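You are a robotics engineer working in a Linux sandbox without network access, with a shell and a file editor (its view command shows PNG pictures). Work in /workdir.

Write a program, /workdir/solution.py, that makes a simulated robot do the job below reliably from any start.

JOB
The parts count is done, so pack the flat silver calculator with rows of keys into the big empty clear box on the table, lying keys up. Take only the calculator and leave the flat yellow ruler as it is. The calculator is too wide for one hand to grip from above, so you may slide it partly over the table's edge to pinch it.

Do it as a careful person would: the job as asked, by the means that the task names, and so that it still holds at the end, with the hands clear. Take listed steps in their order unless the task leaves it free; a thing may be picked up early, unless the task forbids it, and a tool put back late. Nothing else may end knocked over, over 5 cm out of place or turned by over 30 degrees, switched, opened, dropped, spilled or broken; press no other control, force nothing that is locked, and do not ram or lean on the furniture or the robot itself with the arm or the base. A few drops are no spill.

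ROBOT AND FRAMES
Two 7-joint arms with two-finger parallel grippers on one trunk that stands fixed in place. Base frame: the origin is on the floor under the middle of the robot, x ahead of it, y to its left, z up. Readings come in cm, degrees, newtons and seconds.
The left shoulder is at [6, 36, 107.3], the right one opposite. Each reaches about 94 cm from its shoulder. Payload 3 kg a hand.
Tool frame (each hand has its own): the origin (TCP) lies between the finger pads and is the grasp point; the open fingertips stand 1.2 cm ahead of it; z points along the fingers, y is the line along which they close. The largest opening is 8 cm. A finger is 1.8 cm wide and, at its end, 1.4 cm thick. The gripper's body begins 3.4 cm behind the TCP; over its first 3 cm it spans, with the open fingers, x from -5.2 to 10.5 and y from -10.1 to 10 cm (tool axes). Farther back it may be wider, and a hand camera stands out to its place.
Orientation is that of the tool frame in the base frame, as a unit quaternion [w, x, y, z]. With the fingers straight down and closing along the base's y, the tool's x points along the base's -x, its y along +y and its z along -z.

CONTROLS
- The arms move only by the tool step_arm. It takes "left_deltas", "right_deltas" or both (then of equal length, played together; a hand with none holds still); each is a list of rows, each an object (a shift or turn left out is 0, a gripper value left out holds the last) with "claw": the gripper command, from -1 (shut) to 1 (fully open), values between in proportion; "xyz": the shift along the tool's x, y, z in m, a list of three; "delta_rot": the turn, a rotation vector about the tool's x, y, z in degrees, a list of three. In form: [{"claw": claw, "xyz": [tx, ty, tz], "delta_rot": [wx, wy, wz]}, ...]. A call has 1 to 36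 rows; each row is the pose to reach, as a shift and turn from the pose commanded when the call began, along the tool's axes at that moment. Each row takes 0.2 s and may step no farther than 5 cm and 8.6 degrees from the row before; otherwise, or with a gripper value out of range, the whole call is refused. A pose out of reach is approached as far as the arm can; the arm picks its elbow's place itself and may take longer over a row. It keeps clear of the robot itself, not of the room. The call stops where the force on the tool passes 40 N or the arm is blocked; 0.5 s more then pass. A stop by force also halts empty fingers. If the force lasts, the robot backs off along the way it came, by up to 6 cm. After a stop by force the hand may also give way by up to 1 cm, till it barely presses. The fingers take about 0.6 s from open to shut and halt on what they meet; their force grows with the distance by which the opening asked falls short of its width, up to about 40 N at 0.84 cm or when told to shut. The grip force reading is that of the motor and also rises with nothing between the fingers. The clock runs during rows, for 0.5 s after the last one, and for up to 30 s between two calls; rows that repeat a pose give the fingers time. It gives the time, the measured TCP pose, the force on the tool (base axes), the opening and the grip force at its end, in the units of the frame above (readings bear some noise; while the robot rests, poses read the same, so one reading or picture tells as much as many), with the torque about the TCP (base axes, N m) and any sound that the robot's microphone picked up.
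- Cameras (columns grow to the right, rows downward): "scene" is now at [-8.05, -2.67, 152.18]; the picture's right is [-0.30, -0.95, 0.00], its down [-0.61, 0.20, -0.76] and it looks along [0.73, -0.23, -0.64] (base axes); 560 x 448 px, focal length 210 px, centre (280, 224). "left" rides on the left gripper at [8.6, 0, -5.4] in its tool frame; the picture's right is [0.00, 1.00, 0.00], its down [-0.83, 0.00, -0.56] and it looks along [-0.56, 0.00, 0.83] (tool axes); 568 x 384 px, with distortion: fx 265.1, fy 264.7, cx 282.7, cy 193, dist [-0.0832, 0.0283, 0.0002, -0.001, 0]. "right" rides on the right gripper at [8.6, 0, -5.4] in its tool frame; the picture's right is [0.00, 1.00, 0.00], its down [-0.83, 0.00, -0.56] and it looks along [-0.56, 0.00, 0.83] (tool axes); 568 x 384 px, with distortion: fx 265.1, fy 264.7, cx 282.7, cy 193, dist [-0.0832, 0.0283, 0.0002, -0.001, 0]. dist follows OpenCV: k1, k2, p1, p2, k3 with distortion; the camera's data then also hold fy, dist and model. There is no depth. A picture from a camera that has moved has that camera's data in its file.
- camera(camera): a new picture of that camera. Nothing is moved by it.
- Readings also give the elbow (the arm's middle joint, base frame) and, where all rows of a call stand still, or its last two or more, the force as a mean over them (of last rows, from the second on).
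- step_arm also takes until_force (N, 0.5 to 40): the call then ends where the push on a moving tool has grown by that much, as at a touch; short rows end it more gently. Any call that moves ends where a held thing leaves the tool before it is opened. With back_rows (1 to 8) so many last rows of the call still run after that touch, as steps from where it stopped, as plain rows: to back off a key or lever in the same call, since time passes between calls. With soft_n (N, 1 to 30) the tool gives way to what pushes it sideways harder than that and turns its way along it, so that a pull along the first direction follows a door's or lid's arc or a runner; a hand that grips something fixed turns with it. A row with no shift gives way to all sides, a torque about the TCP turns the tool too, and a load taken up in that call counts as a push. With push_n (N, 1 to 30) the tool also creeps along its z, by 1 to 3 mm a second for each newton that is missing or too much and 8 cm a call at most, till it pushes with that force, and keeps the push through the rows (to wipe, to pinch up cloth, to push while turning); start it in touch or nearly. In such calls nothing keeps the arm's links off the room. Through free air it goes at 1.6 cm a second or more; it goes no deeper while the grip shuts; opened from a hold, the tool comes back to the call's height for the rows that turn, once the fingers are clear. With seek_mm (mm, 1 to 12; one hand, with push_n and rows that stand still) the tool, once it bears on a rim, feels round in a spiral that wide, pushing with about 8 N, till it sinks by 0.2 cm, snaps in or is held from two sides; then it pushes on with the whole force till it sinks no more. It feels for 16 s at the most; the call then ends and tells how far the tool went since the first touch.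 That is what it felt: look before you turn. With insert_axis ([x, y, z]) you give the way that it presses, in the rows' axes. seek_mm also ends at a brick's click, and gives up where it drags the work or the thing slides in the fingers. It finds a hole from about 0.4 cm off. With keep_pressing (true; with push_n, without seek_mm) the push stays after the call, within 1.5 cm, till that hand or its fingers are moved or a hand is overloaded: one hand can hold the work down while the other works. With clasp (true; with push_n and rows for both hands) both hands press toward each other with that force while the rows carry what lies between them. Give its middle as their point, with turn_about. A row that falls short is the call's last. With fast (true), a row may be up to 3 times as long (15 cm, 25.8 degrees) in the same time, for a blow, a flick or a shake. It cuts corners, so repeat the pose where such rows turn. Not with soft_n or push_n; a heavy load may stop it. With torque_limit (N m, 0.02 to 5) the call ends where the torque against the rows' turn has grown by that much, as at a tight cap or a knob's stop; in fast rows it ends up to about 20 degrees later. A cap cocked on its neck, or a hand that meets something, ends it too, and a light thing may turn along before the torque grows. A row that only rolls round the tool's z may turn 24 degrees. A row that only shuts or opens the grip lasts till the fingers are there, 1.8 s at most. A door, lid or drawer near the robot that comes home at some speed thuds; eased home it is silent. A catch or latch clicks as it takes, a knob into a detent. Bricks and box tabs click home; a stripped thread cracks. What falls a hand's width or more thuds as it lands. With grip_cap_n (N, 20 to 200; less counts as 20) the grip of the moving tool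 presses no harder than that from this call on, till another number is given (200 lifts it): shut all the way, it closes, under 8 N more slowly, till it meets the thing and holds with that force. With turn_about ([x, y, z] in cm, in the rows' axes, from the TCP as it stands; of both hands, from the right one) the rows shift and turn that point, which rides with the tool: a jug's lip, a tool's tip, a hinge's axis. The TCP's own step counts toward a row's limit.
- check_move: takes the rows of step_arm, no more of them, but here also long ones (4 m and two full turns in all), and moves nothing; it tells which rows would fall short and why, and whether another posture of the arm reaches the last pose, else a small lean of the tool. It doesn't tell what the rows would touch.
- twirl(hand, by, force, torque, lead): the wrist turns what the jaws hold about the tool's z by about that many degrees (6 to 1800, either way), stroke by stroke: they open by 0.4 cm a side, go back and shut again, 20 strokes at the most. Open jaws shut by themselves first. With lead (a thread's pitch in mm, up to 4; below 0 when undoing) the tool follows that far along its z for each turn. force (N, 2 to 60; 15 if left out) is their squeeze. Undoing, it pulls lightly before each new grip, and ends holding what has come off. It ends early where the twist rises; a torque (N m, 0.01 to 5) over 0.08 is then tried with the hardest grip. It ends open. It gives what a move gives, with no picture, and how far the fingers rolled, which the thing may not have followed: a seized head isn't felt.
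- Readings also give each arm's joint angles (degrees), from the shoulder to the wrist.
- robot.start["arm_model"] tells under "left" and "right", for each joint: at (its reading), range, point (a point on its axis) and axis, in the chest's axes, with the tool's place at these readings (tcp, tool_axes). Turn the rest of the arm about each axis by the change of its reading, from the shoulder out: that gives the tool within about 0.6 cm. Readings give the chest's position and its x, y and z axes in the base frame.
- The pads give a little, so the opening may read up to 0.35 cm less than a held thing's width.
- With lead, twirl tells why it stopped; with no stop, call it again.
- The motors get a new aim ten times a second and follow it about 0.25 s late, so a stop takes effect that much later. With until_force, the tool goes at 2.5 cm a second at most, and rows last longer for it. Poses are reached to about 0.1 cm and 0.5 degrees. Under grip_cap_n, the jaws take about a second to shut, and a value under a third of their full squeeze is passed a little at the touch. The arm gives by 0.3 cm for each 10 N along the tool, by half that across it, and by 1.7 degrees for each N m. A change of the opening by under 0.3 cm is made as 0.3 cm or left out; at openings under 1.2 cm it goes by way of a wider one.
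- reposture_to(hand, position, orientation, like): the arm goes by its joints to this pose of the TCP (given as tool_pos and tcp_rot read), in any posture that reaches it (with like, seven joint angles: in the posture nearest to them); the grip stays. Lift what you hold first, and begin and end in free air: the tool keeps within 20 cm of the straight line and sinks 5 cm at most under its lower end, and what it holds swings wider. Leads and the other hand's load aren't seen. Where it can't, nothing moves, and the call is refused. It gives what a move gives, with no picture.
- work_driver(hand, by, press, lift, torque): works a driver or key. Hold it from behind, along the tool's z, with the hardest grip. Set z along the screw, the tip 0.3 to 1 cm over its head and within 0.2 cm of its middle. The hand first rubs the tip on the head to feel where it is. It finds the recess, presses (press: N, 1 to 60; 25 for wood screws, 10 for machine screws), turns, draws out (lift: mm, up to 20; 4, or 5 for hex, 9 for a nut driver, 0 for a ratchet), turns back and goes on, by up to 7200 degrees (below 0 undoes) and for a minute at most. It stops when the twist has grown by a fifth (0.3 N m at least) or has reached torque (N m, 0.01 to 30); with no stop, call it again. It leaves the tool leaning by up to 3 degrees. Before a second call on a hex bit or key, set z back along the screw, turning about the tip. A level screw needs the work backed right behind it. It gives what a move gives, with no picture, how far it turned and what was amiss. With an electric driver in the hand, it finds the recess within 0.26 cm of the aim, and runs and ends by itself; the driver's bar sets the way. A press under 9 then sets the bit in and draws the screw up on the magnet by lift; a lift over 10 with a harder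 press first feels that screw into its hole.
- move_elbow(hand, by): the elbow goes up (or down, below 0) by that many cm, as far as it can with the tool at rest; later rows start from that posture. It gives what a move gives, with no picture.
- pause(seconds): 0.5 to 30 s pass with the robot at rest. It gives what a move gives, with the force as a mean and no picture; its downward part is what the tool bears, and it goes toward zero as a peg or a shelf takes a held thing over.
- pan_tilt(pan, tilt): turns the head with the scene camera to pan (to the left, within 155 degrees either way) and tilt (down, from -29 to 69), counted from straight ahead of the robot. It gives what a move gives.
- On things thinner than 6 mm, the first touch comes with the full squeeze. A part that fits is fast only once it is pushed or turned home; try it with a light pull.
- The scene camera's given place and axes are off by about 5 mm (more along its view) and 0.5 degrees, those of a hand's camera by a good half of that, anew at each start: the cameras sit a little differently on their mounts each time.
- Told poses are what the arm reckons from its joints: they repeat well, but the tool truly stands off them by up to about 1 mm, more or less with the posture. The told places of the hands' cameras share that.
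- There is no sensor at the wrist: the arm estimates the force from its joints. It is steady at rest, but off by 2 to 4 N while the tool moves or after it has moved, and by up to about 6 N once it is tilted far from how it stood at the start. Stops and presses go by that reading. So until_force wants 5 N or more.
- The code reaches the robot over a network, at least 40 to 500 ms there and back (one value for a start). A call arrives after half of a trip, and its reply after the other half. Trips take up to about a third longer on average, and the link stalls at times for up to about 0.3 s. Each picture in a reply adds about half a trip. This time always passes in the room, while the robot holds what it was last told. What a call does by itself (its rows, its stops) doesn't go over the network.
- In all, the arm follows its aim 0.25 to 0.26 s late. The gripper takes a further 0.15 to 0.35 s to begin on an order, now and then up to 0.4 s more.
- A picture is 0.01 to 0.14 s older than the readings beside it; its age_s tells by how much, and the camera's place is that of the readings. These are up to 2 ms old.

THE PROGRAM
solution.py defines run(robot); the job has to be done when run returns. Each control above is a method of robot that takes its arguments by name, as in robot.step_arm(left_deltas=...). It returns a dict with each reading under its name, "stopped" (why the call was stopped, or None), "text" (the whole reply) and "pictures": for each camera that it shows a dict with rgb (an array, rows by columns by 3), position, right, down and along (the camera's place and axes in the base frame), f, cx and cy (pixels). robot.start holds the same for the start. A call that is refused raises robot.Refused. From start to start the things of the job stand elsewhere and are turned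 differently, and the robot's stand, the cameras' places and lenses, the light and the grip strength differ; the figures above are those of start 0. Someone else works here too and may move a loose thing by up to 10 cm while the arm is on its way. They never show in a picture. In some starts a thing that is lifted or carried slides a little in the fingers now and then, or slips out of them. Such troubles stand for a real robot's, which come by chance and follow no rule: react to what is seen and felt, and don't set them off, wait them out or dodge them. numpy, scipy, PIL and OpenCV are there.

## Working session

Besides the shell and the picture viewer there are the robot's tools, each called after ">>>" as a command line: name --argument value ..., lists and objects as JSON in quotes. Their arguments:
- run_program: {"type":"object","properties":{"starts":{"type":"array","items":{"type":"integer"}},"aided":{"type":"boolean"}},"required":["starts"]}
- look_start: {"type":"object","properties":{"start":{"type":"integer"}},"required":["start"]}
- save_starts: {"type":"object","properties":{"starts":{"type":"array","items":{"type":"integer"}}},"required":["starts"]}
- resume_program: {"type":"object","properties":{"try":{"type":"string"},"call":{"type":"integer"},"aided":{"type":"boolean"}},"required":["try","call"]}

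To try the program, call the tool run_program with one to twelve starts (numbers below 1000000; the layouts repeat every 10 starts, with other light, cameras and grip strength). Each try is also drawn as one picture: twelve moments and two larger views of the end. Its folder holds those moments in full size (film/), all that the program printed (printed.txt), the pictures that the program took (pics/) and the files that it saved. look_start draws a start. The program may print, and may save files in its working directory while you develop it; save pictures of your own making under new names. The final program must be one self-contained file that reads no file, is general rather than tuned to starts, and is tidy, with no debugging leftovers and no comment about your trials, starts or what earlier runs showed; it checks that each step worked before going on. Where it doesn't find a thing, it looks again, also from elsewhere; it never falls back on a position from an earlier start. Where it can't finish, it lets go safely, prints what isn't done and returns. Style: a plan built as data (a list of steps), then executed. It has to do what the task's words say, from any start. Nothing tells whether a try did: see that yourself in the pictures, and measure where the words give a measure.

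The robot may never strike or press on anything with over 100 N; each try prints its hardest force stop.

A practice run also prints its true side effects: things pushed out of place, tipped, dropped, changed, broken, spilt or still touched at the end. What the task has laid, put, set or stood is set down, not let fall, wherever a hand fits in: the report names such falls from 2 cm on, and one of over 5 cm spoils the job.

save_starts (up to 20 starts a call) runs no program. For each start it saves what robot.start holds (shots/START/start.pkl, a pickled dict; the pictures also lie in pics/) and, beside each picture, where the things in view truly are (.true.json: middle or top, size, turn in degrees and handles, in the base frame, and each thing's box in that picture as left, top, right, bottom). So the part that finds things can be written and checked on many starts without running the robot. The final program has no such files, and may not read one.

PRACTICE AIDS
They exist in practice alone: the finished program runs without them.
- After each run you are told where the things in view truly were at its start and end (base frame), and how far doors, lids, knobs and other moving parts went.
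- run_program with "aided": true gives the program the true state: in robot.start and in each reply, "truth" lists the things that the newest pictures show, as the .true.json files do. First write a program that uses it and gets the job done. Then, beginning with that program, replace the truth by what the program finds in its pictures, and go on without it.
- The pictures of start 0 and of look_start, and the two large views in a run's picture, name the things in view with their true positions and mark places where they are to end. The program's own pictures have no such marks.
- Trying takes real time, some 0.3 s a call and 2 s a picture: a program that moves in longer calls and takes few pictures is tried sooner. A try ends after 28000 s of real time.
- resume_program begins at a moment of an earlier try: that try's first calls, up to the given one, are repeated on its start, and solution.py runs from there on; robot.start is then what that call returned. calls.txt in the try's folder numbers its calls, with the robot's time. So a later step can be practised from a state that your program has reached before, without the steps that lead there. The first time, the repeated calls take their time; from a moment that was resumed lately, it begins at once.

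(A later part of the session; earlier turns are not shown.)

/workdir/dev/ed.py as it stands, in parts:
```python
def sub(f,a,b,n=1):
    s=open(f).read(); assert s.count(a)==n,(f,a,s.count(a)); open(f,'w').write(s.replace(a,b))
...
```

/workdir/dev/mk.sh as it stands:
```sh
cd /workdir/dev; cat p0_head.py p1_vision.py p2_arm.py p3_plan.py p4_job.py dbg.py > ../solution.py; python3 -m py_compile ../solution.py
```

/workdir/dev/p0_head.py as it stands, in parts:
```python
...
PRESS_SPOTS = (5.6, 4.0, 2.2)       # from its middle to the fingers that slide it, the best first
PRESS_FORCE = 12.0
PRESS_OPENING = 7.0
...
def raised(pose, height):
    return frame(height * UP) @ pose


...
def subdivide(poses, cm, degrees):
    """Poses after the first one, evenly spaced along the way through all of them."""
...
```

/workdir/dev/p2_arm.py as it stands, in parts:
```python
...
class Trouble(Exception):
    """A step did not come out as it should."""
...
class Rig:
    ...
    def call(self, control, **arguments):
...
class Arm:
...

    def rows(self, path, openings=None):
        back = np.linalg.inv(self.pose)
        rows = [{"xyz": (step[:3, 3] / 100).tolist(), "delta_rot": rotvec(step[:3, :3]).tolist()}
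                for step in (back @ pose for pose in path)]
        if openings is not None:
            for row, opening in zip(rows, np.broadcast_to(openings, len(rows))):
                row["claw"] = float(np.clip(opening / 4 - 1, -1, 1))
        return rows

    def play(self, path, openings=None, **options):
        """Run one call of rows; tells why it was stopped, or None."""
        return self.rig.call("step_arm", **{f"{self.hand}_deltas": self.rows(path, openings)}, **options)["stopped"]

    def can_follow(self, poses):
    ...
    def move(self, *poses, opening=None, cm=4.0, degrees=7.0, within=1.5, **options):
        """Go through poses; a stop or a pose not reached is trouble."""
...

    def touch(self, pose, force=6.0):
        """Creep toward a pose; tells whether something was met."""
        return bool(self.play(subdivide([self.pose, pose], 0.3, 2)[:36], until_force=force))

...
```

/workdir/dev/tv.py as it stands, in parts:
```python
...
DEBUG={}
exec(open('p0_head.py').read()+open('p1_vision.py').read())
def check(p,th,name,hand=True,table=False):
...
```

```bash
cd /workdir/dev; cat p3_plan.py
```

```text
# ---------------------------------------------------------------- planning
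#
# From the slide on, the calculator's x axis points away from the hand that
# pinches it. A grip is the tool's pose in the calculator's frame. The way into
# the box is laid out in the box's frame: x toward its far wall, z from the table.

def pinch_axes(roll, skew):
    """Fingers level and `skew` off the x axis; roll (1 or -1) tells which finger is on top."""
    along = unit(roll * skew)
    return np.column_stack([np.cross(roll * UP, along), roll * UP, along])


def nominal_grip(calculator, roll, skew):
    """A pinch on the middle of the near end; a skewed hand can't take as deep a bite."""
    x = BITE - skew / 22 - LENGTH / 2
    return frame((x, 0, calculator.top(x) / 2), spin(ACROSS, -np.degrees(calculator.slope) / 2) @ pinch_axes(roll, skew))


def leaning(foot, z, tilt):
    """The calculator's pose with its far lower edge at (foot, 0, z) and its near end raised."""
    return frame((foot, 0, z), spin(ACROSS, tilt)) @ frame((-LENGTH / 2, 0, 0))


RIM_POINTS = np.vstack([rectangle(half)[0] for half in (BOX_INNER, BOX_OUTER)]) + BOX_RIM * UP


def clears_rim(tool, opening, margin=0.6):
    """Whether the hand's body, its camera and its fingers keep off the box's rim."""
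    gap = opening / 2
    blocks = [((-3.6, -10.1, -14), (3.6, 10.1, -PALM)), ((-5.2, -2.5, -14), (10.5, 2.5, -PALM)),
              ((-1, gap, -PALM), (1, gap + 2.6, TIP))]
    local = carried(np.linalg.inv(tool), RIM_POINTS)
    local[:, 1] = np.abs(local[:, 1])
    low, high = np.array(blocks).transpose(1, 0, 2)[:, :, None]
    return np.linalg.norm(np.maximum(np.maximum(low - local, local - high), 0), axis=2).min() >= margin


@dataclass
class Lowering:
    """How the calculator goes into the box, as tool poses in the box's frame."""
    lookout: np.ndarray
    probe: np.ndarray
    stand: np.ndarray
    way_down: list
    away: np.ndarray
    roughness: float  # the tilt at which its near edge leaves the finger, and more for a skid

    def landmarks(self):
        return [self.lookout, raised(self.probe, BOX_RIM + 1), raised(self.stand, -0.5),
                self.way_down[3], self.way_down[-3], self.way_down[-2], self.away]


@dataclass
class Style:
    """A way into the box. The less gentle ones need less reach."""
    pitch: float      # of the fingers as they let go
    gap: float = 0.6  # from the far end to the wall as it is set on the floor
    short: float = 0  # of the wall it stays by this much, and may skid that far


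STYLES = (Style(60), Style(54, gap=1.2), Style(46, gap=2.0), Style(46, gap=0, short=6))
SKEWS = (0, 15, 25)  # of the fingers against the calculator's length; they too save reach


def plan_lowering(grip, style, skew):
    """Stand the far end on the floor by the far wall, then let the near end down.

    The wall keeps the far end from skidding. With the jaws open the near edge
    rests on the lower finger, which sinks as deep as the rim allows and then
    draws back from under it.
    """
    axes = pinch_axes(np.sign(grip[2, 1]), skew)

    def against_wall(tilt, gap=0.0):
        return leaning(BOX_INNER[0] - style.short - gap - 0.85 * np.sin(np.radians(tilt)), BOX_FLOOR, tilt)

    def cradle(tilt, pitch, under):
        """The lower finger reaches by `under` past the near edge."""
        edge = frame(carried(against_wall(tilt), (-LENGTH / 2, 0, 0)), spin(ACROSS, pitch))
        return edge @ frame((under, 0, WIDE_OPEN / 2) - TIP * axes[:, 2], axes)

    overlap = max(carried(grip, (0, 0, TIP))[0] + LENGTH / 2 - 0.7 * style.gap - 0.8, 1.6)
    for tilt in range(40, 66, 2):
        probe, resting = against_wall(tilt, max(PROBE_GAP - style.short, 0)) @ grip, tilt - 14
        if not clears_rim(raised(probe, -0.3), THICK):
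            continue
        for end_tilt in range(12, resting + 1):
            stages = np.linspace((resting, tilt, overlap), (min(end_tilt + 3, resting), style.pitch, 1.3), 7)
            way_down = [cradle(*stage) for stage in (*stages, (end_tilt, style.pitch, 0.4), (end_tilt, style.pitch, -0.8))]
            if all(clears_rim(pose, WIDE_OPEN) for pose in way_down):
                lookout = frame(probe[:3, 3] + CARRY_HEIGHT * UP, spin(ACROSS, 28 - tilt) @ probe[:3, :3])
                away = raised(way_down[-1], 6) @ frame((0, 0, -2))
                stand = against_wall(tilt, style.gap) @ grip
                return Lowering(lookout, probe, stand, way_down, away, end_tilt + 2 * style.short)
    return None


def edge_place(table, edge, along, slant):
    """Where the calculator overhangs the table's right (0) or left (1) edge, heading inward."""
    heading = table.heading + (90 if edge == 0 else 0) + slant
    crossing = table.point((along, 0, 0) if edge == 0 else (0, along, 0))
    return Place(*(crossing + (LENGTH / 2 - OVERHANG) * unit(heading))[:2], heading)


def press_pose(calculator, spot):
    """Both fingertips on top of the calculator, side by side across it."""
    return fingers_down(calculator.point((spot, 0, TABLE_Z + calculator.top(spot) + TIP)), calculator.heading)


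class SlidePlanner:
    """Rates slides by their length, by the table left under the calculator and by the room to other things.

    Points of the plane are complex numbers here.
    """
    CELL, HALF = 0.25, 60.0
    SHARES = np.linspace(0, 1, 19)
    BODY = rectangle((LENGTH / 2, WIDTH / 2), corner=0.3, step=1.8)[0] @ (1, 1j, 0)
    HAND = np.concatenate([rectangle((3.2, 10.2), step=2.0)[0] @ (1, 1j, 0),
                           rectangle((7.8, 1.8), step=2.0)[0] @ (1, 1j, 0) - 2.7])

    def __init__(self, table, low, tall):
        self.table = table
        self.origin = complex(table.x, table.y - self.HALF) - 20
        self.low, self.tall = self._distances(low), self._distances(tall)

    def _cells(self, points):
        cells, last = (points - self.origin) / self.CELL + 0.5 + 0.5j, 2 * self.HALF / self.CELL - 1
        return cells.real.clip(0, last).astype(int), cells.imag.clip(0, last).astype(int)

    def _distances(self, points):
        free = np.ones([int(2 * self.HALF / self.CELL)] * 2, np.uint8)
        free[self._cells(points @ (1, 1j, 0))] = 0
        return np.minimum(cv2.distanceTransform(free, cv2.DIST_L2, 5) * self.CELL, 10)

    def _depths(self, points):
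        local = (points - complex(self.table.x, self.table.y)) * np.exp(-1j * np.radians(self.table.heading))
        return np.minimum(local.real, local.imag)

    def _costs(self, middles, headings, spot):
        def swept(points):
            return middles[..., None] + np.exp(1j * np.radians(headings))[..., None] * points

        lacks = [(self.low[self._cells(swept(self.BODY))].min(axis=-1), 2.0),
                 (self.tall[self._cells(swept(self.HAND + spot))].min(axis=-1), 2.5),
                 (self._depths(swept(spot))[..., 0], 4.5),
                 (self._depths(middles), LENGTH / 2 - OVERHANG - 0.3)]
        risk = sum(np.maximum(wanted - found, 0) ** 2 for found, wanted in lacks)
        way = np.abs(np.diff(middles)).sum(axis=1) + np.abs(np.diff(headings)).sum(axis=1) / 10
        DEBUG['lacks'] = np.array([f.min(axis=1) for f, w in lacks] + [way]).T
        return 0.25 * way + 4 * risk.max(axis=1) + 12 * risk.mean(axis=1) + 2 * (PRESS_SPOTS[0] - spot)

    def best(self, calculator, goal, spot):
        """The cost and the places of the cheapest curved slide."""
        ways = list(product(range(-6, 7, 3), range(-6, 7, 3), (0.1, 0.3, 0.5, 0.7, 0.9)))
        start, share = complex(calculator.x, calculator.y), self.SHARES
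        middles = np.array([start + share * (complex(goal.x, goal.y) - start) + 4 * share * (1 - share) * complex(x, y)
                            for x, y, _ in ways])
        turn = wrap(goal.heading - calculator.heading)
        headings = calculator.heading + turn * np.array([np.interp(share, (0, 0.5, 1), (0, early, 1)) for *_, early in ways])
        costs = self._costs(middles, headings, spot)
        pick = costs.argmin()
        DEBUG['lacks'] = DEBUG['lacks'][pick]
        return costs[pick], [calculator.moved(middle.real, middle.imag, heading)
                             for middle, heading in zip(middles[pick], headings[pick])]


def approach_poses(pinch):
    """From free air beside the table down to the level of the calculator, short of its end."""
    ready = pinch @ frame((0, 0, -7))
    return [raised(ready, 23), ready]


def lift_poses(calculator, grip, tilt=44):
    """Off the table, tilted up about the far edge till the hand's body is over the top, then up."""
    stages = [(1.5, 0), (1.8, tilt / 3), (2.1, 2 * tilt / 3), (2.5, tilt), (CARRY_HEIGHT, tilt)]
    return [calculator.frame() @ leaning(LENGTH / 2, z, angle) @ grip for z, angle in stages]


def reachable_lowering(chain, grip, skew, box, postures=None):
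    """The gentlest lowering that an arm can follow."""
    for style in STYLES:
        lowering = plan_lowering(grip, style, skew)
        if lowering:
            way = [box.frame() @ pose for pose in lowering.landmarks()]
            if any(chain.trace(joints, way) > 5 for joints in postures or chain.postures(way[0])):
                return lowering
    return None


@dataclass(frozen=True)
class Hold:
    """Which hand pinches how, and from which end it enters the box."""
    hand: str
    roll: int
    skew: float
    box_heading: float


@dataclass
class Pinch:
    """A hold on the calculator at a place on the table's edge, and the way on from there."""
    hold: Hold
    posture: np.ndarray
    way: list
    cost: float


@dataclass
class Slide:
    hand: str
    spot: float
    first: Wedge
    last: Wedge
    cost: float


class Chooser:
    """Picks the slide and the pinch that the arms can follow all the way to the release."""

    def __init__(self, arms, calculator, box, table, barred):
        self.chains = {hand: arm.chain for hand, arm in arms.items()}
        self.table, self.barred, self.entries = table, barred, []
        for hand, end, roll, skew in product(arms, (box, box.reversed()), (1, -1), SKEWS):
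            if abs(wrap(end.heading)) < 125:
                lowering = reachable_lowering(self.chains[hand], nominal_grip(calculator, roll, skew), skew, end)
                if lowering:
                    inside = [end.frame() @ pose for pose in lowering.landmarks()]
                    self.entries.append((lowering.roughness + skew / 2, Hold(hand, roll, skew, wrap(end.heading)), inside))

    def pinch(self, place, bound=np.inf):
        """The cheapest pinch on the calculator at this place; None if none costs less than the bound."""
        best = None
        rated = [(cost + abs(hold.box_heading - wrap(place.heading)) / 30, hold, inside) for cost, hold, inside in self.entries]
        for cost, hold, inside in sorted(rated, key=lambda entry: entry[0]):
            if cost > bound:
                break
            if any((hold.hand, hold.roll) == (other.hand, other.roll) and place.near(there, 3) for other, there in self.barred):
                continue
            grip = nominal_grip(place, hold.roll, hold.skew)
            pose, chain = place.frame() @ grip, self.chains[hold.hand]
            if self.table.depth(carried(pose, [(10.5, 0, -PALM), (-5.2, 0, -PALM)])).max() > -1.5:
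                continue
            way = [*approach_poses(pose), pose, *lift_poses(place, grip), *inside]
            for posture in chain.postures(way[0]):
                room = chain.trace(posture, way[1:])
                total = cost + max(22 - room, 0) ** 2 / 16
                if room > 2 and total < bound:
                    best, bound = Pinch(hold, posture, way, total), total
                    DEBUG['lowering'] = cost, room
        return best

    def slide(self, calculator, planner):
        """The slide that costs least together with the pinch after it; None if there is none."""
        options = []
        for first, edge, along, slant in product((calculator, calculator.reversed()), (0, 1), range(8, 30, 2), (0, 22, -22)):
            rated = [(spot, *planner.best(first, edge_place(self.table, edge, along, slant), spot)) for spot in PRESS_SPOTS]
            spot, cost, places = min(rated, key=lambda option: option[1])
            options.append((cost + abs(slant) / 11, spot, places))
        best, bound = None, np.inf
        for cost, spot, places in sorted(options, key=lambda option: option[0]):
            pinch = self.pinch(places[-1], bound - cost)
            if pinch:
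                way = [press_pose(place, spot) for place in places[::3]]
                for hand in sorted(self.chains, key=lambda name: name != pinch.hold.hand):
                    chain = self.chains[hand]
                    if any(chain.trace(joints, way) > 10 for joints in chain.postures(raised(way[0], FREE_AIR - 3))):
                        best, bound = Slide(hand, spot, places[0], places[-1], cost), cost + pinch.cost
                        DEBUG['pinch'] = pinch, DEBUG['lowering']
                        break
        return best
```

```bash
cd /workdir/dev; cat p4_job.py; cat dbg.py; cat ed.py st.py sl.py
```

```text
# --------------------------------------------------------------------- job

# The hand that looks, its camera's place and the point that it looks at.
VIEWS = (("right", (63, 3, 128), (66, 3, 75)), ("left", (60, 12, 126), (69, 0, 75)),
         ("right", (57, -14, 122), (70, 0, 75)), ("left", (56, 24, 122), (66, 6, 75)))


class Job:
    """What is known so far, and the steps that the plan is made of."""

    def __init__(self, robot):
        self.rig = Rig(robot)
        self.arm = self.rig.arms["right"]
        self.calculator = self.box = self.table = None
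        self.planner = self.chooser = self.push = self.hold = self.lowering = None
        self.barred = []   # holds that the robot found out of reach, with their places
        self.grip = None   # while the calculator is held
        self.way_out = []  # poses that free the fingers
        self.packed = False

    def use(self, hand):
        for other in self.rig.arms.values():
            if other.hand != hand:
                other.park()
        self.arm = self.rig.arms[hand]

    def lies_in_box(self, calculator):
        corners = calculator.point([(x * (LENGTH - 1) / 2, y * (WIDTH - 1) / 2, 0) for x, y in product((1, -1), repeat=2)])
        return (np.abs(self.box.local(corners)[:, :2]) < BOX_INNER + 0.5).all()

    def survey(self):
        calculator = box = None
        for hand, eye, target in VIEWS:
            self.use(hand)
            self.arm.swing(camera_pose(eye, target, 0))
            shot = self.arm.look()
            calculator = calculator or find_calculator(shot, Place(68, 3, 0), 32)
            box = box or find_box(shot, Place(76, -2, 0), 28)
            if calculator and not self.table:
                self.table = find_table(shot, calculator)
            LOG(self, 'survey', calculator, box, self.table, DEBUG.get('calc'), DEBUG.get('fit'), DEBUG.get('box'), DEBUG.get('boxfit'), DEBUG.get('tablefit'))
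            if calculator and box and self.table:
                self.calculator, self.box = calculator, box
                self.packed = self.lies_in_box(calculator)
                self.planner = SlidePlanner(self.table, *find_clutter(shot, calculator, box, self.table))
                return
        missing = [name for name, thing in (("calculator", calculator), ("box", box), ("table's edge", self.table)) if not thing]
        raise Trouble(f"no view shows the {' or the '.join(missing)}")

    def choose(self):
        self.chooser = Chooser(self.rig.arms, self.calculator, self.box, self.table, self.barred)
        self.push = self.chooser.slide(self.calculator, self.planner)
        if self.push is None:
            raise Trouble("neither arm reaches from the table's edge into the box")
        LOG(self, 'method', self.push, DEBUG['pinch'][0].hold, DEBUG['pinch'][1], truth=False)
        self.use(self.push.hand)

    def see_calculator(self, expected, within):
        """Where the working hand's camera shows the calculator, which has to be near the place expected."""
        found = fit_calculator(self.arm.look(), expected)
        LOG(self, 'see', found, expected, DEBUG['fit'])
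        if found is None or not found.near(expected, within):
            raise Trouble("the calculator is not where it was expected")
        return found

    def slide_poses(self, first):
        return [press_pose(place, self.push.spot) for place in self.planner.best(first, self.push.last, self.push.spot)[1]]

    def press(self):
        arm = self.arm
        way = self.slide_poses(self.push.first)
        LOG(self, 'slide', DEBUG['lacks'], truth=False)
        arm.swing(raised(way[0], FREE_AIR - 3), then=way[::3])
        arm.move(raised(way[0], 9), opening=PRESS_OPENING)
        self.calculator = self.see_calculator(self.push.first, 2.0)
        contact = press_pose(self.calculator, self.push.spot)
        arm.move(raised(contact, 5), raised(contact, 2), cm=2)
        met = arm.touch(raised(contact, -0.8))
        LOG(self, 'touch', met, arm.pose[2, 3] - contact[2, 3], truth=False)
        if not met or abs(arm.pose[2, 3] - contact[2, 3]) > 0.6:
            raise Trouble("the fingers did not meet the calculator's top")
        self.see_calculator(self.calculator, 1.0)

    def slide(self):
        arm = self.arm
        way = self.slide_poses(self.calculator)
        arm.play([way[0]] * 3, push_n=PRESS_FORCE)
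        arm.move(*way[1:], cm=0.8, degrees=3.5, push_n=PRESS_FORCE)
        arm.move(raised(way[-1], 1.5), cm=0.5)
        arm.move(raised(way[-1], FREE_AIR - 3) @ frame((self.push.spot, 0, 0)), within=5)
        self.calculator = self.see_calculator(self.push.last, 2.0)
        if abs(self.table.depth(self.calculator.point((-LENGTH / 2, 0, 0))) + OVERHANG) > 1.2:
            raise Trouble("it does not stand out over the edge as far as it should")

    def line_up(self):
        while pinch := self.chooser.pinch(self.calculator):
            self.use(pinch.hold.hand)
            self.arm.swing(pinch.way[0], pinch.posture)
            if self.arm.can_follow(pinch.way[1:]):
                self.hold, self.box = pinch.hold, self.box.facing(pinch.hold.box_heading)
                LOG(self, 'lined', pinch.hold, DEBUG['lowering'], truth=False)
                return
            LOG(self, 'barred', pinch.hold, DEBUG['check'], truth=False)
            self.barred.append((pinch.hold, self.calculator))
        raise Trouble("neither arm reaches from there into the box")

    def pinch_pose(self):
        return raised(self.calculator.frame(), 0.1) @ nominal_grip(self.calculator, self.hold.roll, self.hold.skew)

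    def pinch(self):
        arm = self.arm
        arm.move(raised(approach_poses(self.pinch_pose())[1], 12), opening=6)
        seen = self.see_calculator(self.calculator, 1.5)
        self.calculator = seen.moved((seen.x + self.calculator.x) / 2, (seen.y + self.calculator.y) / 2, self.calculator.heading)
        pinch = self.pinch_pose()
        ready = approach_poses(pinch)[1]
        arm.move(ready)
        self.way_out = [ready]
        arm.move(pinch @ frame((0, 0, -4)), cm=1.5)
        if arm.touch(pinch, 8):
            arm.move(arm.pose @ frame((0, 0, -0.3)))
            LOG(self, 'bumped', apart(arm.pose, pinch))
        if apart(arm.pose, pinch)[0] > 1.3:
            raise Trouble("the fingers met something before they were round its end")
        arm.set_jaws(0, 6)
        arm.look()
        LOG(self, 'pinched')
        if not self.holds():
            raise Trouble(f"the jaws shut to {arm.opening:.1f} cm")
        self.grip = np.linalg.inv(raised(self.calculator.frame(), 0.1)) @ arm.pose

    def holds(self):
        return abs(self.arm.opening - self.calculator.top(BITE - LENGTH / 2)) < 0.45

    def check_hold(self):
        if not self.holds():
            self.grip, self.way_out = None, []
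            raise Trouble("it slipped out of the fingers")

    def in_box(self, pose):
        return self.box.frame() @ pose

    def plan_way_in(self):
        self.lowering = reachable_lowering(self.arm.chain, self.grip, self.hold.skew, self.box, [self.arm.reading("joint angles")])
        if self.lowering is None:
            raise Trouble("the box is out of reach")

    def carry(self):
        arm = self.arm
        arm.move(*lift_poses(self.calculator, self.grip), cm=1.5, degrees=4)
        arm.look()
        LOG(self, 'lifted')
        self.check_hold()
        self.plan_way_in()
        arm.move(self.in_box(self.lowering.lookout), cm=2, degrees=5)
        shot = arm.look()
        shot.hide(carried(arm.pose @ np.linalg.inv(self.grip), BLOCK))
        box = fit_box(shot, self.box)
        LOG(self, 'hover', self.lowering.roughness, box, DEBUG['boxfit'])
        self.check_hold()
        if box is None:
            raise Trouble("the box is not where it was")
        self.box = box

    def feel_floor(self, pose):
        """Come down on the box's floor; the height of the touch tells how far the calculator has slid in the fingers."""
        met = self.arm.touch(raised(pose, -1.0))
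        self.arm.look()
        self.check_hold()
        steepness = -(pose @ np.linalg.inv(self.grip))[2, 0]
        slid = (self.arm.pose[2, 3] - pose[2, 3] + 0.1) / steepness
        LOG(self, 'floor', met, slid, np.linalg.inv(self.grip)[:3, 3])
        if not met or not -1.2 < slid < 3.0:
            raise Trouble("its far end did not come down on the box's floor")
        self.grip = frame((-slid, 0, 0)) @ self.grip

    def stand(self):
        arm, probe = self.arm, self.in_box(self.lowering.probe)
        arm.move(raised(probe, CARRY_HEIGHT), raised(probe, BOX_RIM + 1.5), cm=2, degrees=5)
        self.feel_floor(probe)
        self.plan_way_in()
        stand = self.in_box(self.lowering.stand)
        arm.move(raised(arm.pose, 0.9), raised(stand, 0.6), cm=0.6, degrees=2)
        self.feel_floor(stand)

    def lower(self):
        arm, way = self.arm, [self.in_box(pose) for pose in self.lowering.way_down]
        self.grip, self.way_out = None, [way[-1], self.in_box(self.lowering.away)]
        shares = np.linspace(0, 1, 12)
        arm.play([between(arm.pose, way[0], share ** 2) for share in shares], np.interp(shares, (0, 1), (arm.opening + 0.5, WIDE_OPEN)))
        arm.look()
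        LOG(self, 'opened')
        arm.move(*way[1:-2], cm=0.3, degrees=2)
        arm.look()
        LOG(self, 'low')
        arm.move(*way[-2:], cm=0.25)
        self.way_out = self.way_out[1:]
        self.withdraw()

    def inspect(self):
        middle = self.box.point((0, 0, TABLE_Z))
        self.arm.swing(camera_pose(middle + (-14, 0, 40), middle, 0))
        shot = self.arm.look()
        self.box = find_box(shot, self.box, 6) or self.box
        found = find_calculator(shot, self.box, 8, TABLE_Z + BOX_FLOOR)
        LOG(self, 'end', found, DEBUG['calc'], DEBUG['fit'], self.box)
        if found is None or not self.lies_in_box(found):
            raise Trouble("it is not to be seen there")
        self.packed = True

    def put_back(self):
        """Lay the held calculator down where it was taken, along the way that it came."""
        arm, way = self.arm, lift_poses(self.calculator, self.grip)
        passed = int(np.argmin([sum(np.divide(apart(arm.pose, pose), (1, 5))) for pose in way]))
        if passed == len(way) - 1:
            arm.rise(way[-1][2, 3])
        arm.move(*way[passed::-1], cm=1.5, degrees=4)
        arm.touch(raised(way[0], -1.8))
        self.grip = None

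    def withdraw(self):
        """Leave nothing in the hand, and take it up into free air."""
        if self.grip is not None:
            self.put_back()
        if self.arm.opening < PRESS_OPENING - 0.5:
            self.arm.set_jaws(PRESS_OPENING)
        if self.way_out:
            self.arm.move(*self.way_out, cm=1.5, within=4)
            self.way_out = []
        self.arm.rise(TABLE_Z + FREE_AIR)


PLAN = [
    ("find the calculator, the box and the table's edges", Job.survey),
    ("choose where to slide the calculator", Job.choose),
    ("put two fingertips on the calculator", Job.press),
    ("slide the calculator partly over the edge", Job.slide),
    ("bring a hand beside the table", Job.line_up),
    ("pinch the calculator's free end", Job.pinch),
    ("carry the calculator over the box", Job.carry),
    ("stand the calculator's far end in the box", Job.stand),
    ("lower the calculator's near end and let go", Job.lower),
    ("see the calculator lie keys up in the box", Job.inspect),
]
ATTEMPTS = 6


def run(robot):
    job = Job(robot)
    for _ in range(ATTEMPTS):
        try:
            for aim, step in PLAN:
                step(job)
                if job.packed:
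                    print("The calculator lies keys up in the box.")
                    return
        except Trouble as trouble:
            print(f"Could not {aim}: {trouble}.")
            LOG(job, 'TROUBLE', aim, trouble)
            try:
                job.withdraw()
            except Trouble as trouble:
                print(f"Could not withdraw the hand: {trouble}.")
                break
    print("Not done: the calculator is not packed into the box.")

DEBUG = {}
np.set_printoptions(linewidth=250, precision=2, suppress=True)
def LOOK(arm):
    return arm.look()
def LOG(job, *what, truth=True):
    import re, json
    arm = job.arm; st = job.rig.state
    line = f"[{st['time_s']}] " + ' '.join(str(w) for w in what)
    line = re.sub(r'np\.float64\(([^)]*)\)', r'\1', line); line = re.sub(r'(\d\.\d\d)\d+', r'\1', line); line = re.sub(r'\s+', ' ', line)
    line = re.sub(r', slope=-?0.05|x=|y=|heading=', '', line)
    line += f"\n      {arm.hand} p={arm.pose[:3,3]} q={arm.reading('joint angles').round().astype(int)} F={arm.reading('wrist_force')} open={arm.reading('opening')}"
    if truth and 'truth' in st:
        T = {t['name']: t for t in st['truth']}
        c = T.get('calculator'); b = T.get('clear box')
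        if c: line += f"\n      TRUE calc {c['centre']} hd={c['yaw']+90} tilt={c['tilt']} in tool={carried(np.linalg.inv(arm.pose), c['centre'])}"
        if b: line += f" box {b['top'][:2]} {b['yaw']}"
    with open('log.txt', 'a') as f: f.write(line + '\n')
def sub(f,a,b,n=1):
    s=open(f).read(); assert s.count(a)==n,(f,a,s.count(a)); open(f,'w').write(s.replace(a,b))
def cut(f,a,b,new):
    s=open(f).read(); i=s.index(a); j=s.index(b,i) if b else len(s); open(f,'w').write(s[:i]+new+s[j:])
import sys,re,glob
for run in sorted(glob.glob(f'/workdir/runs/{sys.argv[1]}_*')):
    t=open(run+'/log.txt').read(); B=re.split(r'\n(?=\[)',t); o=run.split('start')[-1]+':'
    for b in B:
        w=b.split(); tag=w[1]; tl=re.search(r'tilt=(\d+) in tool=\[([^\]]*)\]',b)
        if tag=='method': o+=' %s%s'%(re.search(r"hand='(.)",b).group(1),re.search(r'spot=([\d.]+)',b).group(1))
        if tag=='slide': o+=' clr'+'/'.join(re.search(r'slide \[([^\]]*)\]',b).group(1).split()[:2])
        if tag=='lined': o+=' L(%s)'%','.join(re.search(r"hand='(.).*roll=(-?1), skew=(\d+).*\(([\d.]+), ([\d.]+)\)",b).groups())
        if tag in('TROUBLE','barred','bumped'): o+=' !'+tag[:3]+':'+w[2]
        if tag in('pinched','hover') and tl: o+=' %s z=%s'%(tag[0],tl.group(2).split()[2])
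        if tag=='hover': o+=' '+re.search(r'\(\d+, \d+, \d+\)',b).group(0).replace(' ','')
        if tag=='floor': o+=' f'+w[3]
        if tag in('opened','low') and tl: o+=' %s°'%tl.group(1)
    print(o)
import sys,re,glob,numpy as np
CORN={0:(49.8,7),1:(42.7,7),2:(39.2,10.5),3:(46.3,10.5),4:(46.3,17.6),5:(42.7,7),6:(49.8,14.1),7:(46.3,10.5),8:(46.3,3.5),9:(39.2,10.5)}
w=lambda a,p=360:(a+p/2)%p-p/2
for pat in sys.argv[1:]:
 for run in sorted(glob.glob(f'/workdir/runs/{pat}_*')):
    B=re.split(r'\n(?=\[)',open(run+'/log.txt').read()); T=lambda b:np.array([float(v) for v in re.search(r'TRUE calc \[([-\d.]+), ([-\d.]+), [-\d.]+\] hd=([-\d.]+)',b).groups()])
    for i,b in enumerate(B[:-2]):
        if b.split()[1]=='touch' and B[i+1].split()[1]=='see' and B[i+2].split()[1]=='see':
            W=lambda b:np.array([float(v) for v in re.findall(r'Wedge\(([-\d.]+), ([-\d.]+), ([-\d.]+)',b)[-1]])
            a,g=W(B[i+1]),W(B[i+2]); t0,t1=T(B[i+1]),T(B[i+2]); c=CORN[int(run[-1])]
            dep=lambda p:min((p[0]-c[0]+p[1]-c[1])*.7071,(p[0]-c[0]-p[1]+c[1])*.7071)
            it=re.search(r'in tool=\[([^\]]*)\]',B[i+1]).group(1).split()
            print(run[-11:],'thick' if abs(w(a[2]-t0[2]))<90 else 'thin ','at',it[0],it[1],'turn %4.0f true %4.0f'%(w(g[2]-a[2]),w(t1[2]-t0[2])),'lost %3.0f'%(abs(w(g[2]-a[2]))-abs(w(t1[2]-t0[2]))),'depth goal %.1f true %.1f'%(dep(g),dep(t1)),'err %.1f'%np.hypot(*(g-t1)[:2]))
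```

```bash
cd /workdir/dev; cat x1.py; cat tp.py; cat tr.py; cat ds.py; cat common.py; ls ../runs | tail -20; ls ../runs/017_start55 ../runs/017_start55/pics; cat ../runs/017_start55/log.txt | cut -c1-260 | head -60
```

```text
def run(robot):
    job = Job(robot); arm = job.arm
    job.table = Place(39.14, 10.08, -44.54); box = Place(72.5, -3.96, 76.64)
    br = Place(63.4, 28.5, 45).point(rectangle((13.5, 1.8))[0])
    job.planner = SlidePlanner(job.table, np.vstack([br, box.point(rectangle(BOX_OUTER)[0])]), br)
    def true():
        arm.look()
        c = [t for t in job.rig.state['truth'] if t['name'] == 'calculator'][0]
        return Wedge(*c['centre'][:2], c['yaw'] - 90, -SLOPE)
    home = Wedge(49.56, 9.60, 321.85, -SLOPE); goal = Wedge(53.6, 0.6, 427.45, -SLOPE)
    for force, spot, opening, deg in ((25, 5.6, 7, 3.5), (25, 4.0, 7, 3.5), (25, 2.2, 7, 3.5), (22, 5.6, 6.4, 3.5), (25, 5.6, 7, 3.5)):
        res = []
        for target in (goal, home):
            p0 = arm.pose; arm.move(raised(arm.pose, 3.5), cm=0.7, within=3); print("   lift", (arm.pose - p0)[:3, 3])
            P = true(); P = P.moved(P.x, P.y, target.heading + wrap(P.heading - target.heading))
            c = press_pose(P, spot)
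            arm.move(raised(c, 2), opening=opening); arm.set_jaws(opening); arm.touch(raised(c, -0.8))
            job.push = Slide('right', spot, None, target, 0)
            if target is goal: way = job.slide_poses(P)
            else: way = [press_pose(p, spot) for p in job.planner.best(target, P, spot)[1]][::-1]
            arm.play([way[0]] * 3, push_n=force)
            arm.move(*way[1:], cm=0.8 * deg / 3.5, degrees=deg, push_n=force)
            Q = true()
            res.append('turn %.0f lost %.0f off %.1f' % (wrap(target.heading - P.heading), abs(wrap(Q.heading - target.heading)), Q.distance(target)) + str(arm.reading('wrist_force')))
        print(force, spot, opening, deg, res)
import sys,time
from tv import *
exec(open('p2_arm.py').read()+open('p3_plan.py').read())
np.set_printoptions(linewidth=200,precision=1,suppress=True)
CORN={0:(49.7,7),1:(42.7,7),2:(39.2,10.5),3:(46.3,10.5),4:(46.3,17.6),5:(42.7,7),6:(49.7,14),7:(46.3,10.5),8:(46.3,3.5),9:(39.2,10.5)}
BR={0:(76,18),1:(74.8,23.9),2:(63.4,28.5),3:(71.3,27.8),4:(78.1,34.3),5:(74.8,17.2),6:(88,36),7:(78.2,27.2),8:(84.4,26.4),9:(80,36.2)}
class A: pass
import tplot
s=load(0); arms={}
for h in SIDE: arms[h]=A(); arms[h].chain=Chain(s,h)
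def scene(i):
    th=truth(i)
    c=Wedge(*th['calculator']['centre'][:2],th['calculator']['yaw']+90); b=Place(*th['clear box']['top'][:2],th['clear box']['yaw']); tb=Place(*CORN[i],-45)
    br=Place(*BR[i],45).point(rectangle((13.5,1.8))[0])
    return c,b,tb,br
def solve(i,c,b,tb,br):
    t0=time.time()
    pl=SlidePlanner(tb,np.vstack([br,b.point(rectangle(BOX_OUTER)[0])]),br)
    ch=Chooser(arms,c,b,tb,[]); m=ch.slide(c,pl)
    if m is None: return f'{i} None {c}',None,None
    globals()["PRESS_AT"]=m.spot; o=pl.best(m.first,m.last,m.spot); p,low=DEBUG['pinch']; lacks=DEBUG['lacks']
    t=time.time()-t0
    ok=[ch.pinch(m.last.moved(m.last.x,m.last.y,m.last.heading+d)) is not None for d in (-8,8)]
    return (f'{i} {m.hand[0]}{p.hold.hand[0]} {m.spot} roll {p.hold.roll} skew {p.hold.skew} {np.array(low)} {tb.local([m.last.x,m.last.y,0])[:2]} hd {wrap(m.last.heading):.0f} box {p.hold.box_heading:.0f} slide {m.cost:.1f} turn {o[1][-1].heading-o[1][0].heading:.0f} {lacks} {ok} {t:.1f}s',
       tplot.plot(tb,b,br,br,o[1],f'{i} {m.hand} {o[0]:.0f}',globals()),(m.cost,p.cost,lacks,ok))
def one(i): return solve(i,*scene(i))
if __name__=='__main__':
  from multiprocessing import Pool
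  R=Pool(2).map(one,range(10))
  for r in R: print(r[0])
  tplot.save([r[1] for r in R if r[1] is not None])
from tp import *
def rnd(k):
    r=np.random.default_rng(k); i=k%10; c,b,tb,br=scene(i)
    while True:
        d=r.uniform(4,10)*unit(r.uniform(0,360)); n=c.moved(c.x+d[0],c.y+d[1],c.heading+r.uniform(-10,10))
        P=n.point(rectangle((7.25,5))[0])
        if tb.depth(P).min()<0.5: continue
        if (np.abs(b.local(P)[:,:2])<BOX_OUTER+1).all(1).any(): continue
        if np.linalg.norm(P[:,None,:2]-br[None,:,:2],axis=2).min()<1.5: continue
        return solve(i,n,b,tb,br)
if __name__=='__main__':
  from multiprocessing import Pool
  R=Pool(2).map(rnd,range(int(sys.argv[1])))
  bad=[r for r in R if r[2] is None or min(r[2][2][:2])<1.0 or not all(r[2][3]) or r[2][1]>30]
  for r in bad: print(r[0])
  print(len(bad),'of',len(R))
  tplot.save([r[1] for r in bad if r[1] is not None][:10])
from tv import *
np.set_printoptions(linewidth=200,precision=2,suppress=True)
def records(run):
    txt=open(run+'/log.txt').read(); out=[]
    fs=sorted(f for f in glob.glob(run+'/pics/*.png') if '/000_' not in f)
    blocks=[b for b in re.split(r'\n(?=\[)',txt) if b.split()[1] in ('survey','see','pinched','lifted','hover','floor','opened','low','end','stood')]
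    for b,f in zip(blocks,fs):
        m=re.search(r'TRUE calc \[([^\]]*)\] hd=([-\d.]+)',b); o=float(re.search(r'open=([-\d.]+)',b).group(1))
        if not m: continue
        c=np.array(m.group(1).split(','),float); out.append((b.split()[1],f,Wedge(c[0],c[1],float(m.group(2))),c[2],o))
    return out
def shot_of(f,opening):
    sh=Shot(loadpic(f)); axes=sh.axes@HAND_CAMERA_AXES.T; pose=frame(sh.eye-axes@HAND_CAMERA_AT,axes)
    for sign in (1,-1): sh.hide(carried(pose,[(x,sign*(opening/2+y),z) for x in (-1.3,1.3) for y,z in FINGER]))
    sh.pose=pose
    return sh
import pickle, json, numpy as np, cv2
def load(i): return pickle.load(open(f'/workdir/shots/{i}/start.pkl','rb'))
def truth(i):
    th={}
    for c in ['scene','left','right']:
        for t in json.load(open(f'/workdir/shots/{i}/pics/000_{c}.true.json'))['things']:
            th.setdefault(t['name'],t)
    return th
def project(p,P):
    d=np.asarray(P,float)-np.asarray(p['position'])
    z=d@np.asarray(p['along']); zz=np.maximum(z,1e-3)
    x=d@np.asarray(p['right'])/zz; y=d@np.asarray(p['down'])/zz
    r2=x*x+y*y
    if p.get('dist') is not None:
        k1,k2,p1,p2,k3=p['dist']
        g=1+k1*r2+k2*r2**2+k3*r2**3
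        x,y=x*g+2*p1*x*y+p2*(r2+2*x*x), y*g+p1*(r2+2*y*y)+2*p2*x*y
    u=p['cx']+p['f']*x; v=p['cy']+p.get('fy',p['f'])*y
    bad=(z<1)|(r2>4)
    return np.stack([np.where(bad,-1e4,u),np.where(bad,-1e4,v)],-1)
def top(p,z,x0=30,x1=130,y0=-50,y1=55,res=0.25):
    xs=np.arange(x1,x0,-res); ys=np.arange(y1,y0,-res)
    X,Y=np.meshgrid(xs,ys,indexing='ij')
    uv=project(p,np.stack([X,Y,np.full_like(X,z)],-1)).astype(np.float32)
    return cv2.remap(p['rgb'],uv[...,0],uv[...,1],cv2.INTER_LINEAR)
def loadpic(f):
    p=json.load(open(f.replace('.png','.json'))); p['rgb']=cv2.imread(f)[:,:,::-1].copy()
    for k in('position','right','down','along'): p[k]=np.array(p[k])
    return p
014_start39
015_start0
016_start40
016_start41
016_start42
016_start45
017_start50
017_start51
017_start52
017_start53
017_start54
017_start55
017_start56
017_start57
017_start58
017_start59
018_start52
019_start52
020_start52
021_start52
../runs/017_start55:
calls.txt
film
film.png
log.txt
pics
printed.txt
solution.py

../runs/017_start55/pics:
000_left.json
000_left.png
000_right.json
000_right.png
000_scene.json
000_scene.png
004_right.json
004_right.png
008_right.json
008_right.png
015_right.json
015_right.png
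019_right.json
019_right.png
023_right.json
023_right.png
029_right.json
029_right.png
034_right.json
034_right.png
041_right.json
041_right.png
044_right.json
044_right.png
046_right.json
046_right.png
051_right.json
051_right.png
054_right.json
054_right.png
057_right.json
057_right.png
059_right.json
059_right.png
066_right.json
066_right.png
[6.2] survey Wedge(61.22, -0.96, 324.03) Place(80.06, -12.86, 51.49) Place(43.11, 7.34, -44.71) 0.83 0.89 1.0 (42, 86, 128) (array([ 99, 116]), array([116, 116]))
      right p=[ 59.45   3.01 118.46] q=[  19    4   21  108  -36   45 -119] F=[-0.5  1.1  1. ] open=7.99
      TRUE calc [61.0, -1.4, 76.0] hd=-36.0 tilt=0 in tool=[-24.36   4.35  34.82] box [80.0, -13.5] 51.0
[6.2] method Slide(hand='right', spot=5.6, first=Wedge(61.22, -0.96, 324.03), last=Wedge(63.45, -9.06, 405.28), cost=5.65) Hold(hand='right', roll=1, skew=0, box_51.49) (12.20, 18.65)
      right p=[ 59.45   3.01 118.46] q=[  19    4   21  108  -36   45 -119] F=[-0.5  1.1  1. ] open=7.99
[6.2] slide [ 2.1 2.1 4.26 2.12 18.77]
      right p=[ 59.45   3.01 118.46] q=[  19    4   21  108  -36   45 -119] F=[-0.5  1.1  1. ] open=7.99
[20.9] see Wedge(60.76, -1.46, 322.61) Wedge(61.22, -0.96, 324.03) 0.92
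      right p=[65.75 -4.22 87.15] q=[ 40  37 -14  97  12  48  57] F=[-0.2  2.   2.1] open=7.0
      TRUE calc [61.0, -1.4, 76.0] hd=-36.0 tilt=0 in tool=[ 5.44 -0.56 11.18] box [80.0, -13.5] 51.0
[26.9] touch False -0.82
      right p=[65.23 -4.85 77.3 ] q=[ 40  47 -14  97  16  38  56] F=[-1.4  0.6  2.6] open=7.0
[26.9] TROUBLE put two fingertips on the calculator the fingers did not meet the calculator's top
      right p=[65.23 -4.85 77.3 ] q=[ 40  47 -14  97  16  38  56] F=[-1.4  0.6  2.6] open=7.0
      TRUE calc [61.3, 7.6, 76.0] hd=-36.0 tilt=0 in tool=[10.73  7.45  1.27] box [80.0, -13.5] 51.0
[34.8] survey Wedge(61.46, 7.99, 324.79) Place(80.03, -12.84, 51.50) Place(43.11, 7.34, -44.71) 0.74 0.64 1.0 (42, 86, 128) (array([ 99, 116]), array([116, 116]))
      right p=[ 59.4    3.   118.49] q=[  21    3   19  108  -36   44 -119] F=[ 0.8 -0.1  1.3] open=7.0
      TRUE calc [61.3, 7.6, 76.0] hd=-36.0 tilt=0 in tool=[-24.33  -4.46  34.91] box [80.0, -13.5] 51.0
[34.8] method Slide(hand='right', spot=5.6, first=Wedge(61.46, 7.99, 504.79), last=Wedge(54.08, -0.06, 427.28), cost=12.62) Hold(hand='right', roll=1, skew=0, box_51.50) (12.52, 21.50)
      right p=[ 59.4    3.   118.49] q=[  21    3   19  108  -36   44 -119] F=[ 0.8 -0.1  1.3] open=7.0
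[34.8] slide [ 0.9 2.85 5.06 2.46 20.03]
      right p=[ 59.4    3.   118.49] q=[  21    3   19  108  -36   44 -119] F=[ 0.8 -0.1  1.3] open=7.0
[47.8] see Wedge(61.30, 7.80, 505.31) Wedge(61.46, 7.99, 504.79) 0.68
      right p=[56.88 11.27 86.51] q=[ 23  42  24  92 -21  51 -90] F=[-1.3  0.1  1.9] open=7.0
      TRUE calc [61.3, 7.6, 76.0] hd=-36.0 tilt=0 in tool=[ 5.75  0.45 10.5 ] box [80.0, -13.5] 51.0
[53.5] touch True 0.13
      right p=[56.79 11.02 77.61] q=[ 25  51  21  90 -24  44 -89] F=[-2.3  0.6  1.1] open=7.0
[53.5] see Wedge(61.54, 7.44, 506.62) Wedge(61.30, 7.80, 505.31) 0.74
      right p=[56.79 11.02 77.61] q=[ 25  51  21  90 -24  44 -89] F=[-2.3  0.6  1.1] open=7.0
      TRUE calc [61.3, 7.7, 76.0] hd=-36.0 tilt=0 in tool=[5.6  0.16 1.6 ] box [80.0, -13.5] 51.0
[67.0] see Wedge(54.34, -0.29, 429.37) Wedge(54.08, -0.06, 427.28) 0.94
      right p=[54.07 -0.1  98.54] q=[ 26  14  11 113  -3  53 -28] F=[ 0.5 -0.1  1.1] open=7.0
      TRUE calc [54.1, -0.3, 76.0] hd=250.0 tilt=0 in tool=[ 0.26 -0.15 22.54] box [80.0, -13.5] 51.0
[72.2] lined Hold(hand='right', roll=1, skew=0, box_51.50) (12.59, 23.33)
      right p=[ 50.07 -11.6   99.13] q=[  2   3   9 151 118  75 -67] F=[-0.3  1.9 -1.7] open=7.0
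[74.4] see Wedge(54.28, 0.14, 429.58) Wedge(54.34, -0.29, 429.37) 0.95
      right p=[ 50.11 -11.52  88.27] q=[  1  23   8 145 118  80 -81] F=[-1.4  2.5 -1.3] open=5.99
      TRUE calc [54.1, -0.3, 76.0] hd=250.0 tilt=0 in tool=[  0.18 -11.96  12.22] box [80.0, -13.5] 51.0
[85.7] pinched
      right p=[52.38 -4.9  75.95] q=[  6  48  11 127 123  78 -90] F=[-5.7 -1.6 -2. ] open=1.87
      TRUE calc [54.1, -0.3, 76.1] hd=250.0 tilt=1 in tool=[0.03 0.31 4.9 ] box [80.0, -13.5] 51.0
[91.0] lifted
      right p=[53.87 -1.   93.38] q=[ 20  14  17 129  91  19 -28] F=[ 0.5  0.  -3.6] open=1.87
      TRUE calc [55.1, 2.5, 90.0] hd=250.0 tilt=43 in tool=[0.07 0.29 5.01] box [80.0, -13.5] 51.0
[96.0] hover 12 Place(80.05, -13.39, 50.85) (21, 55, 76)
      right p=[ 80.07 -12.65  93.73] q=[  8  39   9  92  96  27 -32] F=[-1.9  1.5 -2.7] open=1.87
      TRUE calc [82.8, -9.2, 91.5] hd=232.0 tilt=27 in tool=[0.05 0.25 4.93] box [80.0, -13.5] 51.0
[105.1] floor True -0.14 [-0.09 -0.68 5.22]
      right p=[ 80.16 -13.15  84.46] q=[ 14  48   4  88  75  21 -12] F=[-2.1  1.7 -0.6] open=1.87
      TRUE calc [82.4, -10.3, 81.1] hd=231.0 tilt=43 in tool=[0.1  0.25 4.94] box [80.0, -13.5] 51.0
[109.9] floor True 0.01 [-0.09 -0.68 5.08]
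      right p=[ 81.45 -11.66  84.47] q=[16 51  3 83 72 22 -8] F=[-1.7 -0.3 -0.3] open=1.87
      TRUE calc [83.7, -8.8, 81.1] hd=231.0 tilt=43 in tool=[0.09 0.25 4.95] box [80.0, -13.5] 51.0
[114.7] opened
      right p=[ 81.41 -11.58  84.76] q=[15 51  4 83 74 22 -9] F=[-1.7 -0.4 -1.3] open=7.99
      TRUE calc [83.2, -9.2, 79.9] hd=231.0 tilt=30 in tool=[ 0.1  -1.38  5.53] box [80.0, -13.5] 51.0
[119.4] low
      right p=[ 80.73 -12.74  81.08] q=[ 25  54 -10  81  55  28  14] F=[-1.   1.2 -2.5] open=7.99
      TRUE calc [82.7, -10.1, 78.4] hd=232.0 tilt=17 in tool=[0.12 1.5  3.97] box [80.0, -13.5] 51.0
[131.1] end Wedge(82.12, -10.05, 230.72) 0.56 0.8 Place(80.26, -13.17, 51.58)
```

```bash
cd /workdir/dev; cat tv.py | head -30; python3 - <<'E'
from ed import *
sub('p0_head.py','PRESS_FORCE = 12.0','PRESS_FORCE = 24.0')
sub('p2_arm.py','''    def rows(self, path, openings=None):
        back = np.linalg.inv(self.pose)
''','''    def rows(self, path, openings=None, origin=None):
        back = np.linalg.inv(self.pose if origin is None else origin)
''')
sub('p2_arm.py','''    def play(self, path, openings=None, **options):
        """Run one call of rows; tells why it was stopped, or None."""
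        return self.rig.call("step_arm", **{f"{self.hand}_deltas": self.rows(path, openings)}, **options)["stopped"]
''','''    def play(self, path, openings=None, origin=None, **options):
        """Run one call of rows; tells why it was stopped, or None."""
        rows = self.rows(path, openings, origin)
        return self.rig.call("step_arm", **{f"{self.hand}_deltas": rows}, **options)["stopped"]
''')
sub('p2_arm.py','''    def touch(self, pose, force=6.0):''','''    def drag(self, way, force):
        """Bear down and keep pressing along a way. The arm gives under the load, so its readings are no origin for rows."""
        path = [self.pose] + [way[0]] * 5 + subdivide(way, 0.8, 3.5)
        for first in range(0, len(path) - 1, 36):
            origin, *rows = path[first:first + 37]
            if stopped := self.play(rows, origin=origin, push_n=force):
                raise Trouble(f"the {self.hand} arm was stopped: {stopped}")

    def touch(self, pose, force=6.0):''')
sub('p4_job.py','''        arm.play([way[0]] * 3, push_n=PRESS_FORCE)
        arm.move(*way[1:], cm=0.8, degrees=3.5, push_n=PRESS_FORCE)
        arm.move(raised(way[-1], 1.5), cm=0.5)
''','''        arm.drag(way, PRESS_FORCE)
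        arm.move(raised(arm.pose, 3.5), cm=0.7, within=3)
''')
E
sh mk.sh; python3 - <<'E'
import cv2
im=cv2.imread('/workdir/runs/017_start55/pics/019_right.png'); cv2.imwrite('/workdir/dev/m.png',cv2.resize(im,None,fx=2,fy=2,interpolation=cv2.INTER_CUBIC))
E
```

```text
import sys,glob,time,re
from common import *
DEBUG={}
exec(open('p0_head.py').read()+open('p1_vision.py').read())
def check(p,th,name,hand=True,table=False):
    sh=Shot(p); o=name; t0=time.time()
    c=find_calculator(sh,Place(66,3,0),32,75); t=th['calculator']
    o+=' calc %.2f '%DEBUG['calc']+('None' if c is None else '%.2f %.2f %.1f'%(c.x-t['centre'][0],c.y-t['centre'][1],wrap(c.heading-t['yaw']-90)))
    DEBUG['boxfit']=None
    b=find_box(sh,Place(75,0,0),28,75); t=th['clear box']
    o+=' | box %.2f %s '%(DEBUG['box'],DEBUG['boxfit'] and tuple(map(int,DEBUG['boxfit'])))+('None' if b is None else '%.2f %.2f %.1f'%(b.x-t['top'][0],b.y-t['top'][1],wrap(b.heading-t['yaw'],180)))
    if c and table:
        k=find_table(sh,c,75); o+=' | table %s '%np.array(DEBUG.get('tablefit')).ravel()+('None' if k is None else '%.2f %.2f %.1f'%(k.x,k.y,k.heading))
    print(o,'%.1fs'%(time.time()-t0))
if __name__=='__main__':
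    for d in sys.argv[1:]:
        if d.isdigit():
            for cam in('left','right','scene'): check(load(int(d))['pictures'][cam],truth(int(d)),d+cam,cam!='scene')
        else:
            i=int(d.rstrip('/').split('start')[-1])%10
            for f in sorted(glob.glob(d+'/pics/*.png'))[3:]: check(loadpic(f),truth(i),f[-14:],'scene' not in f,True)
```

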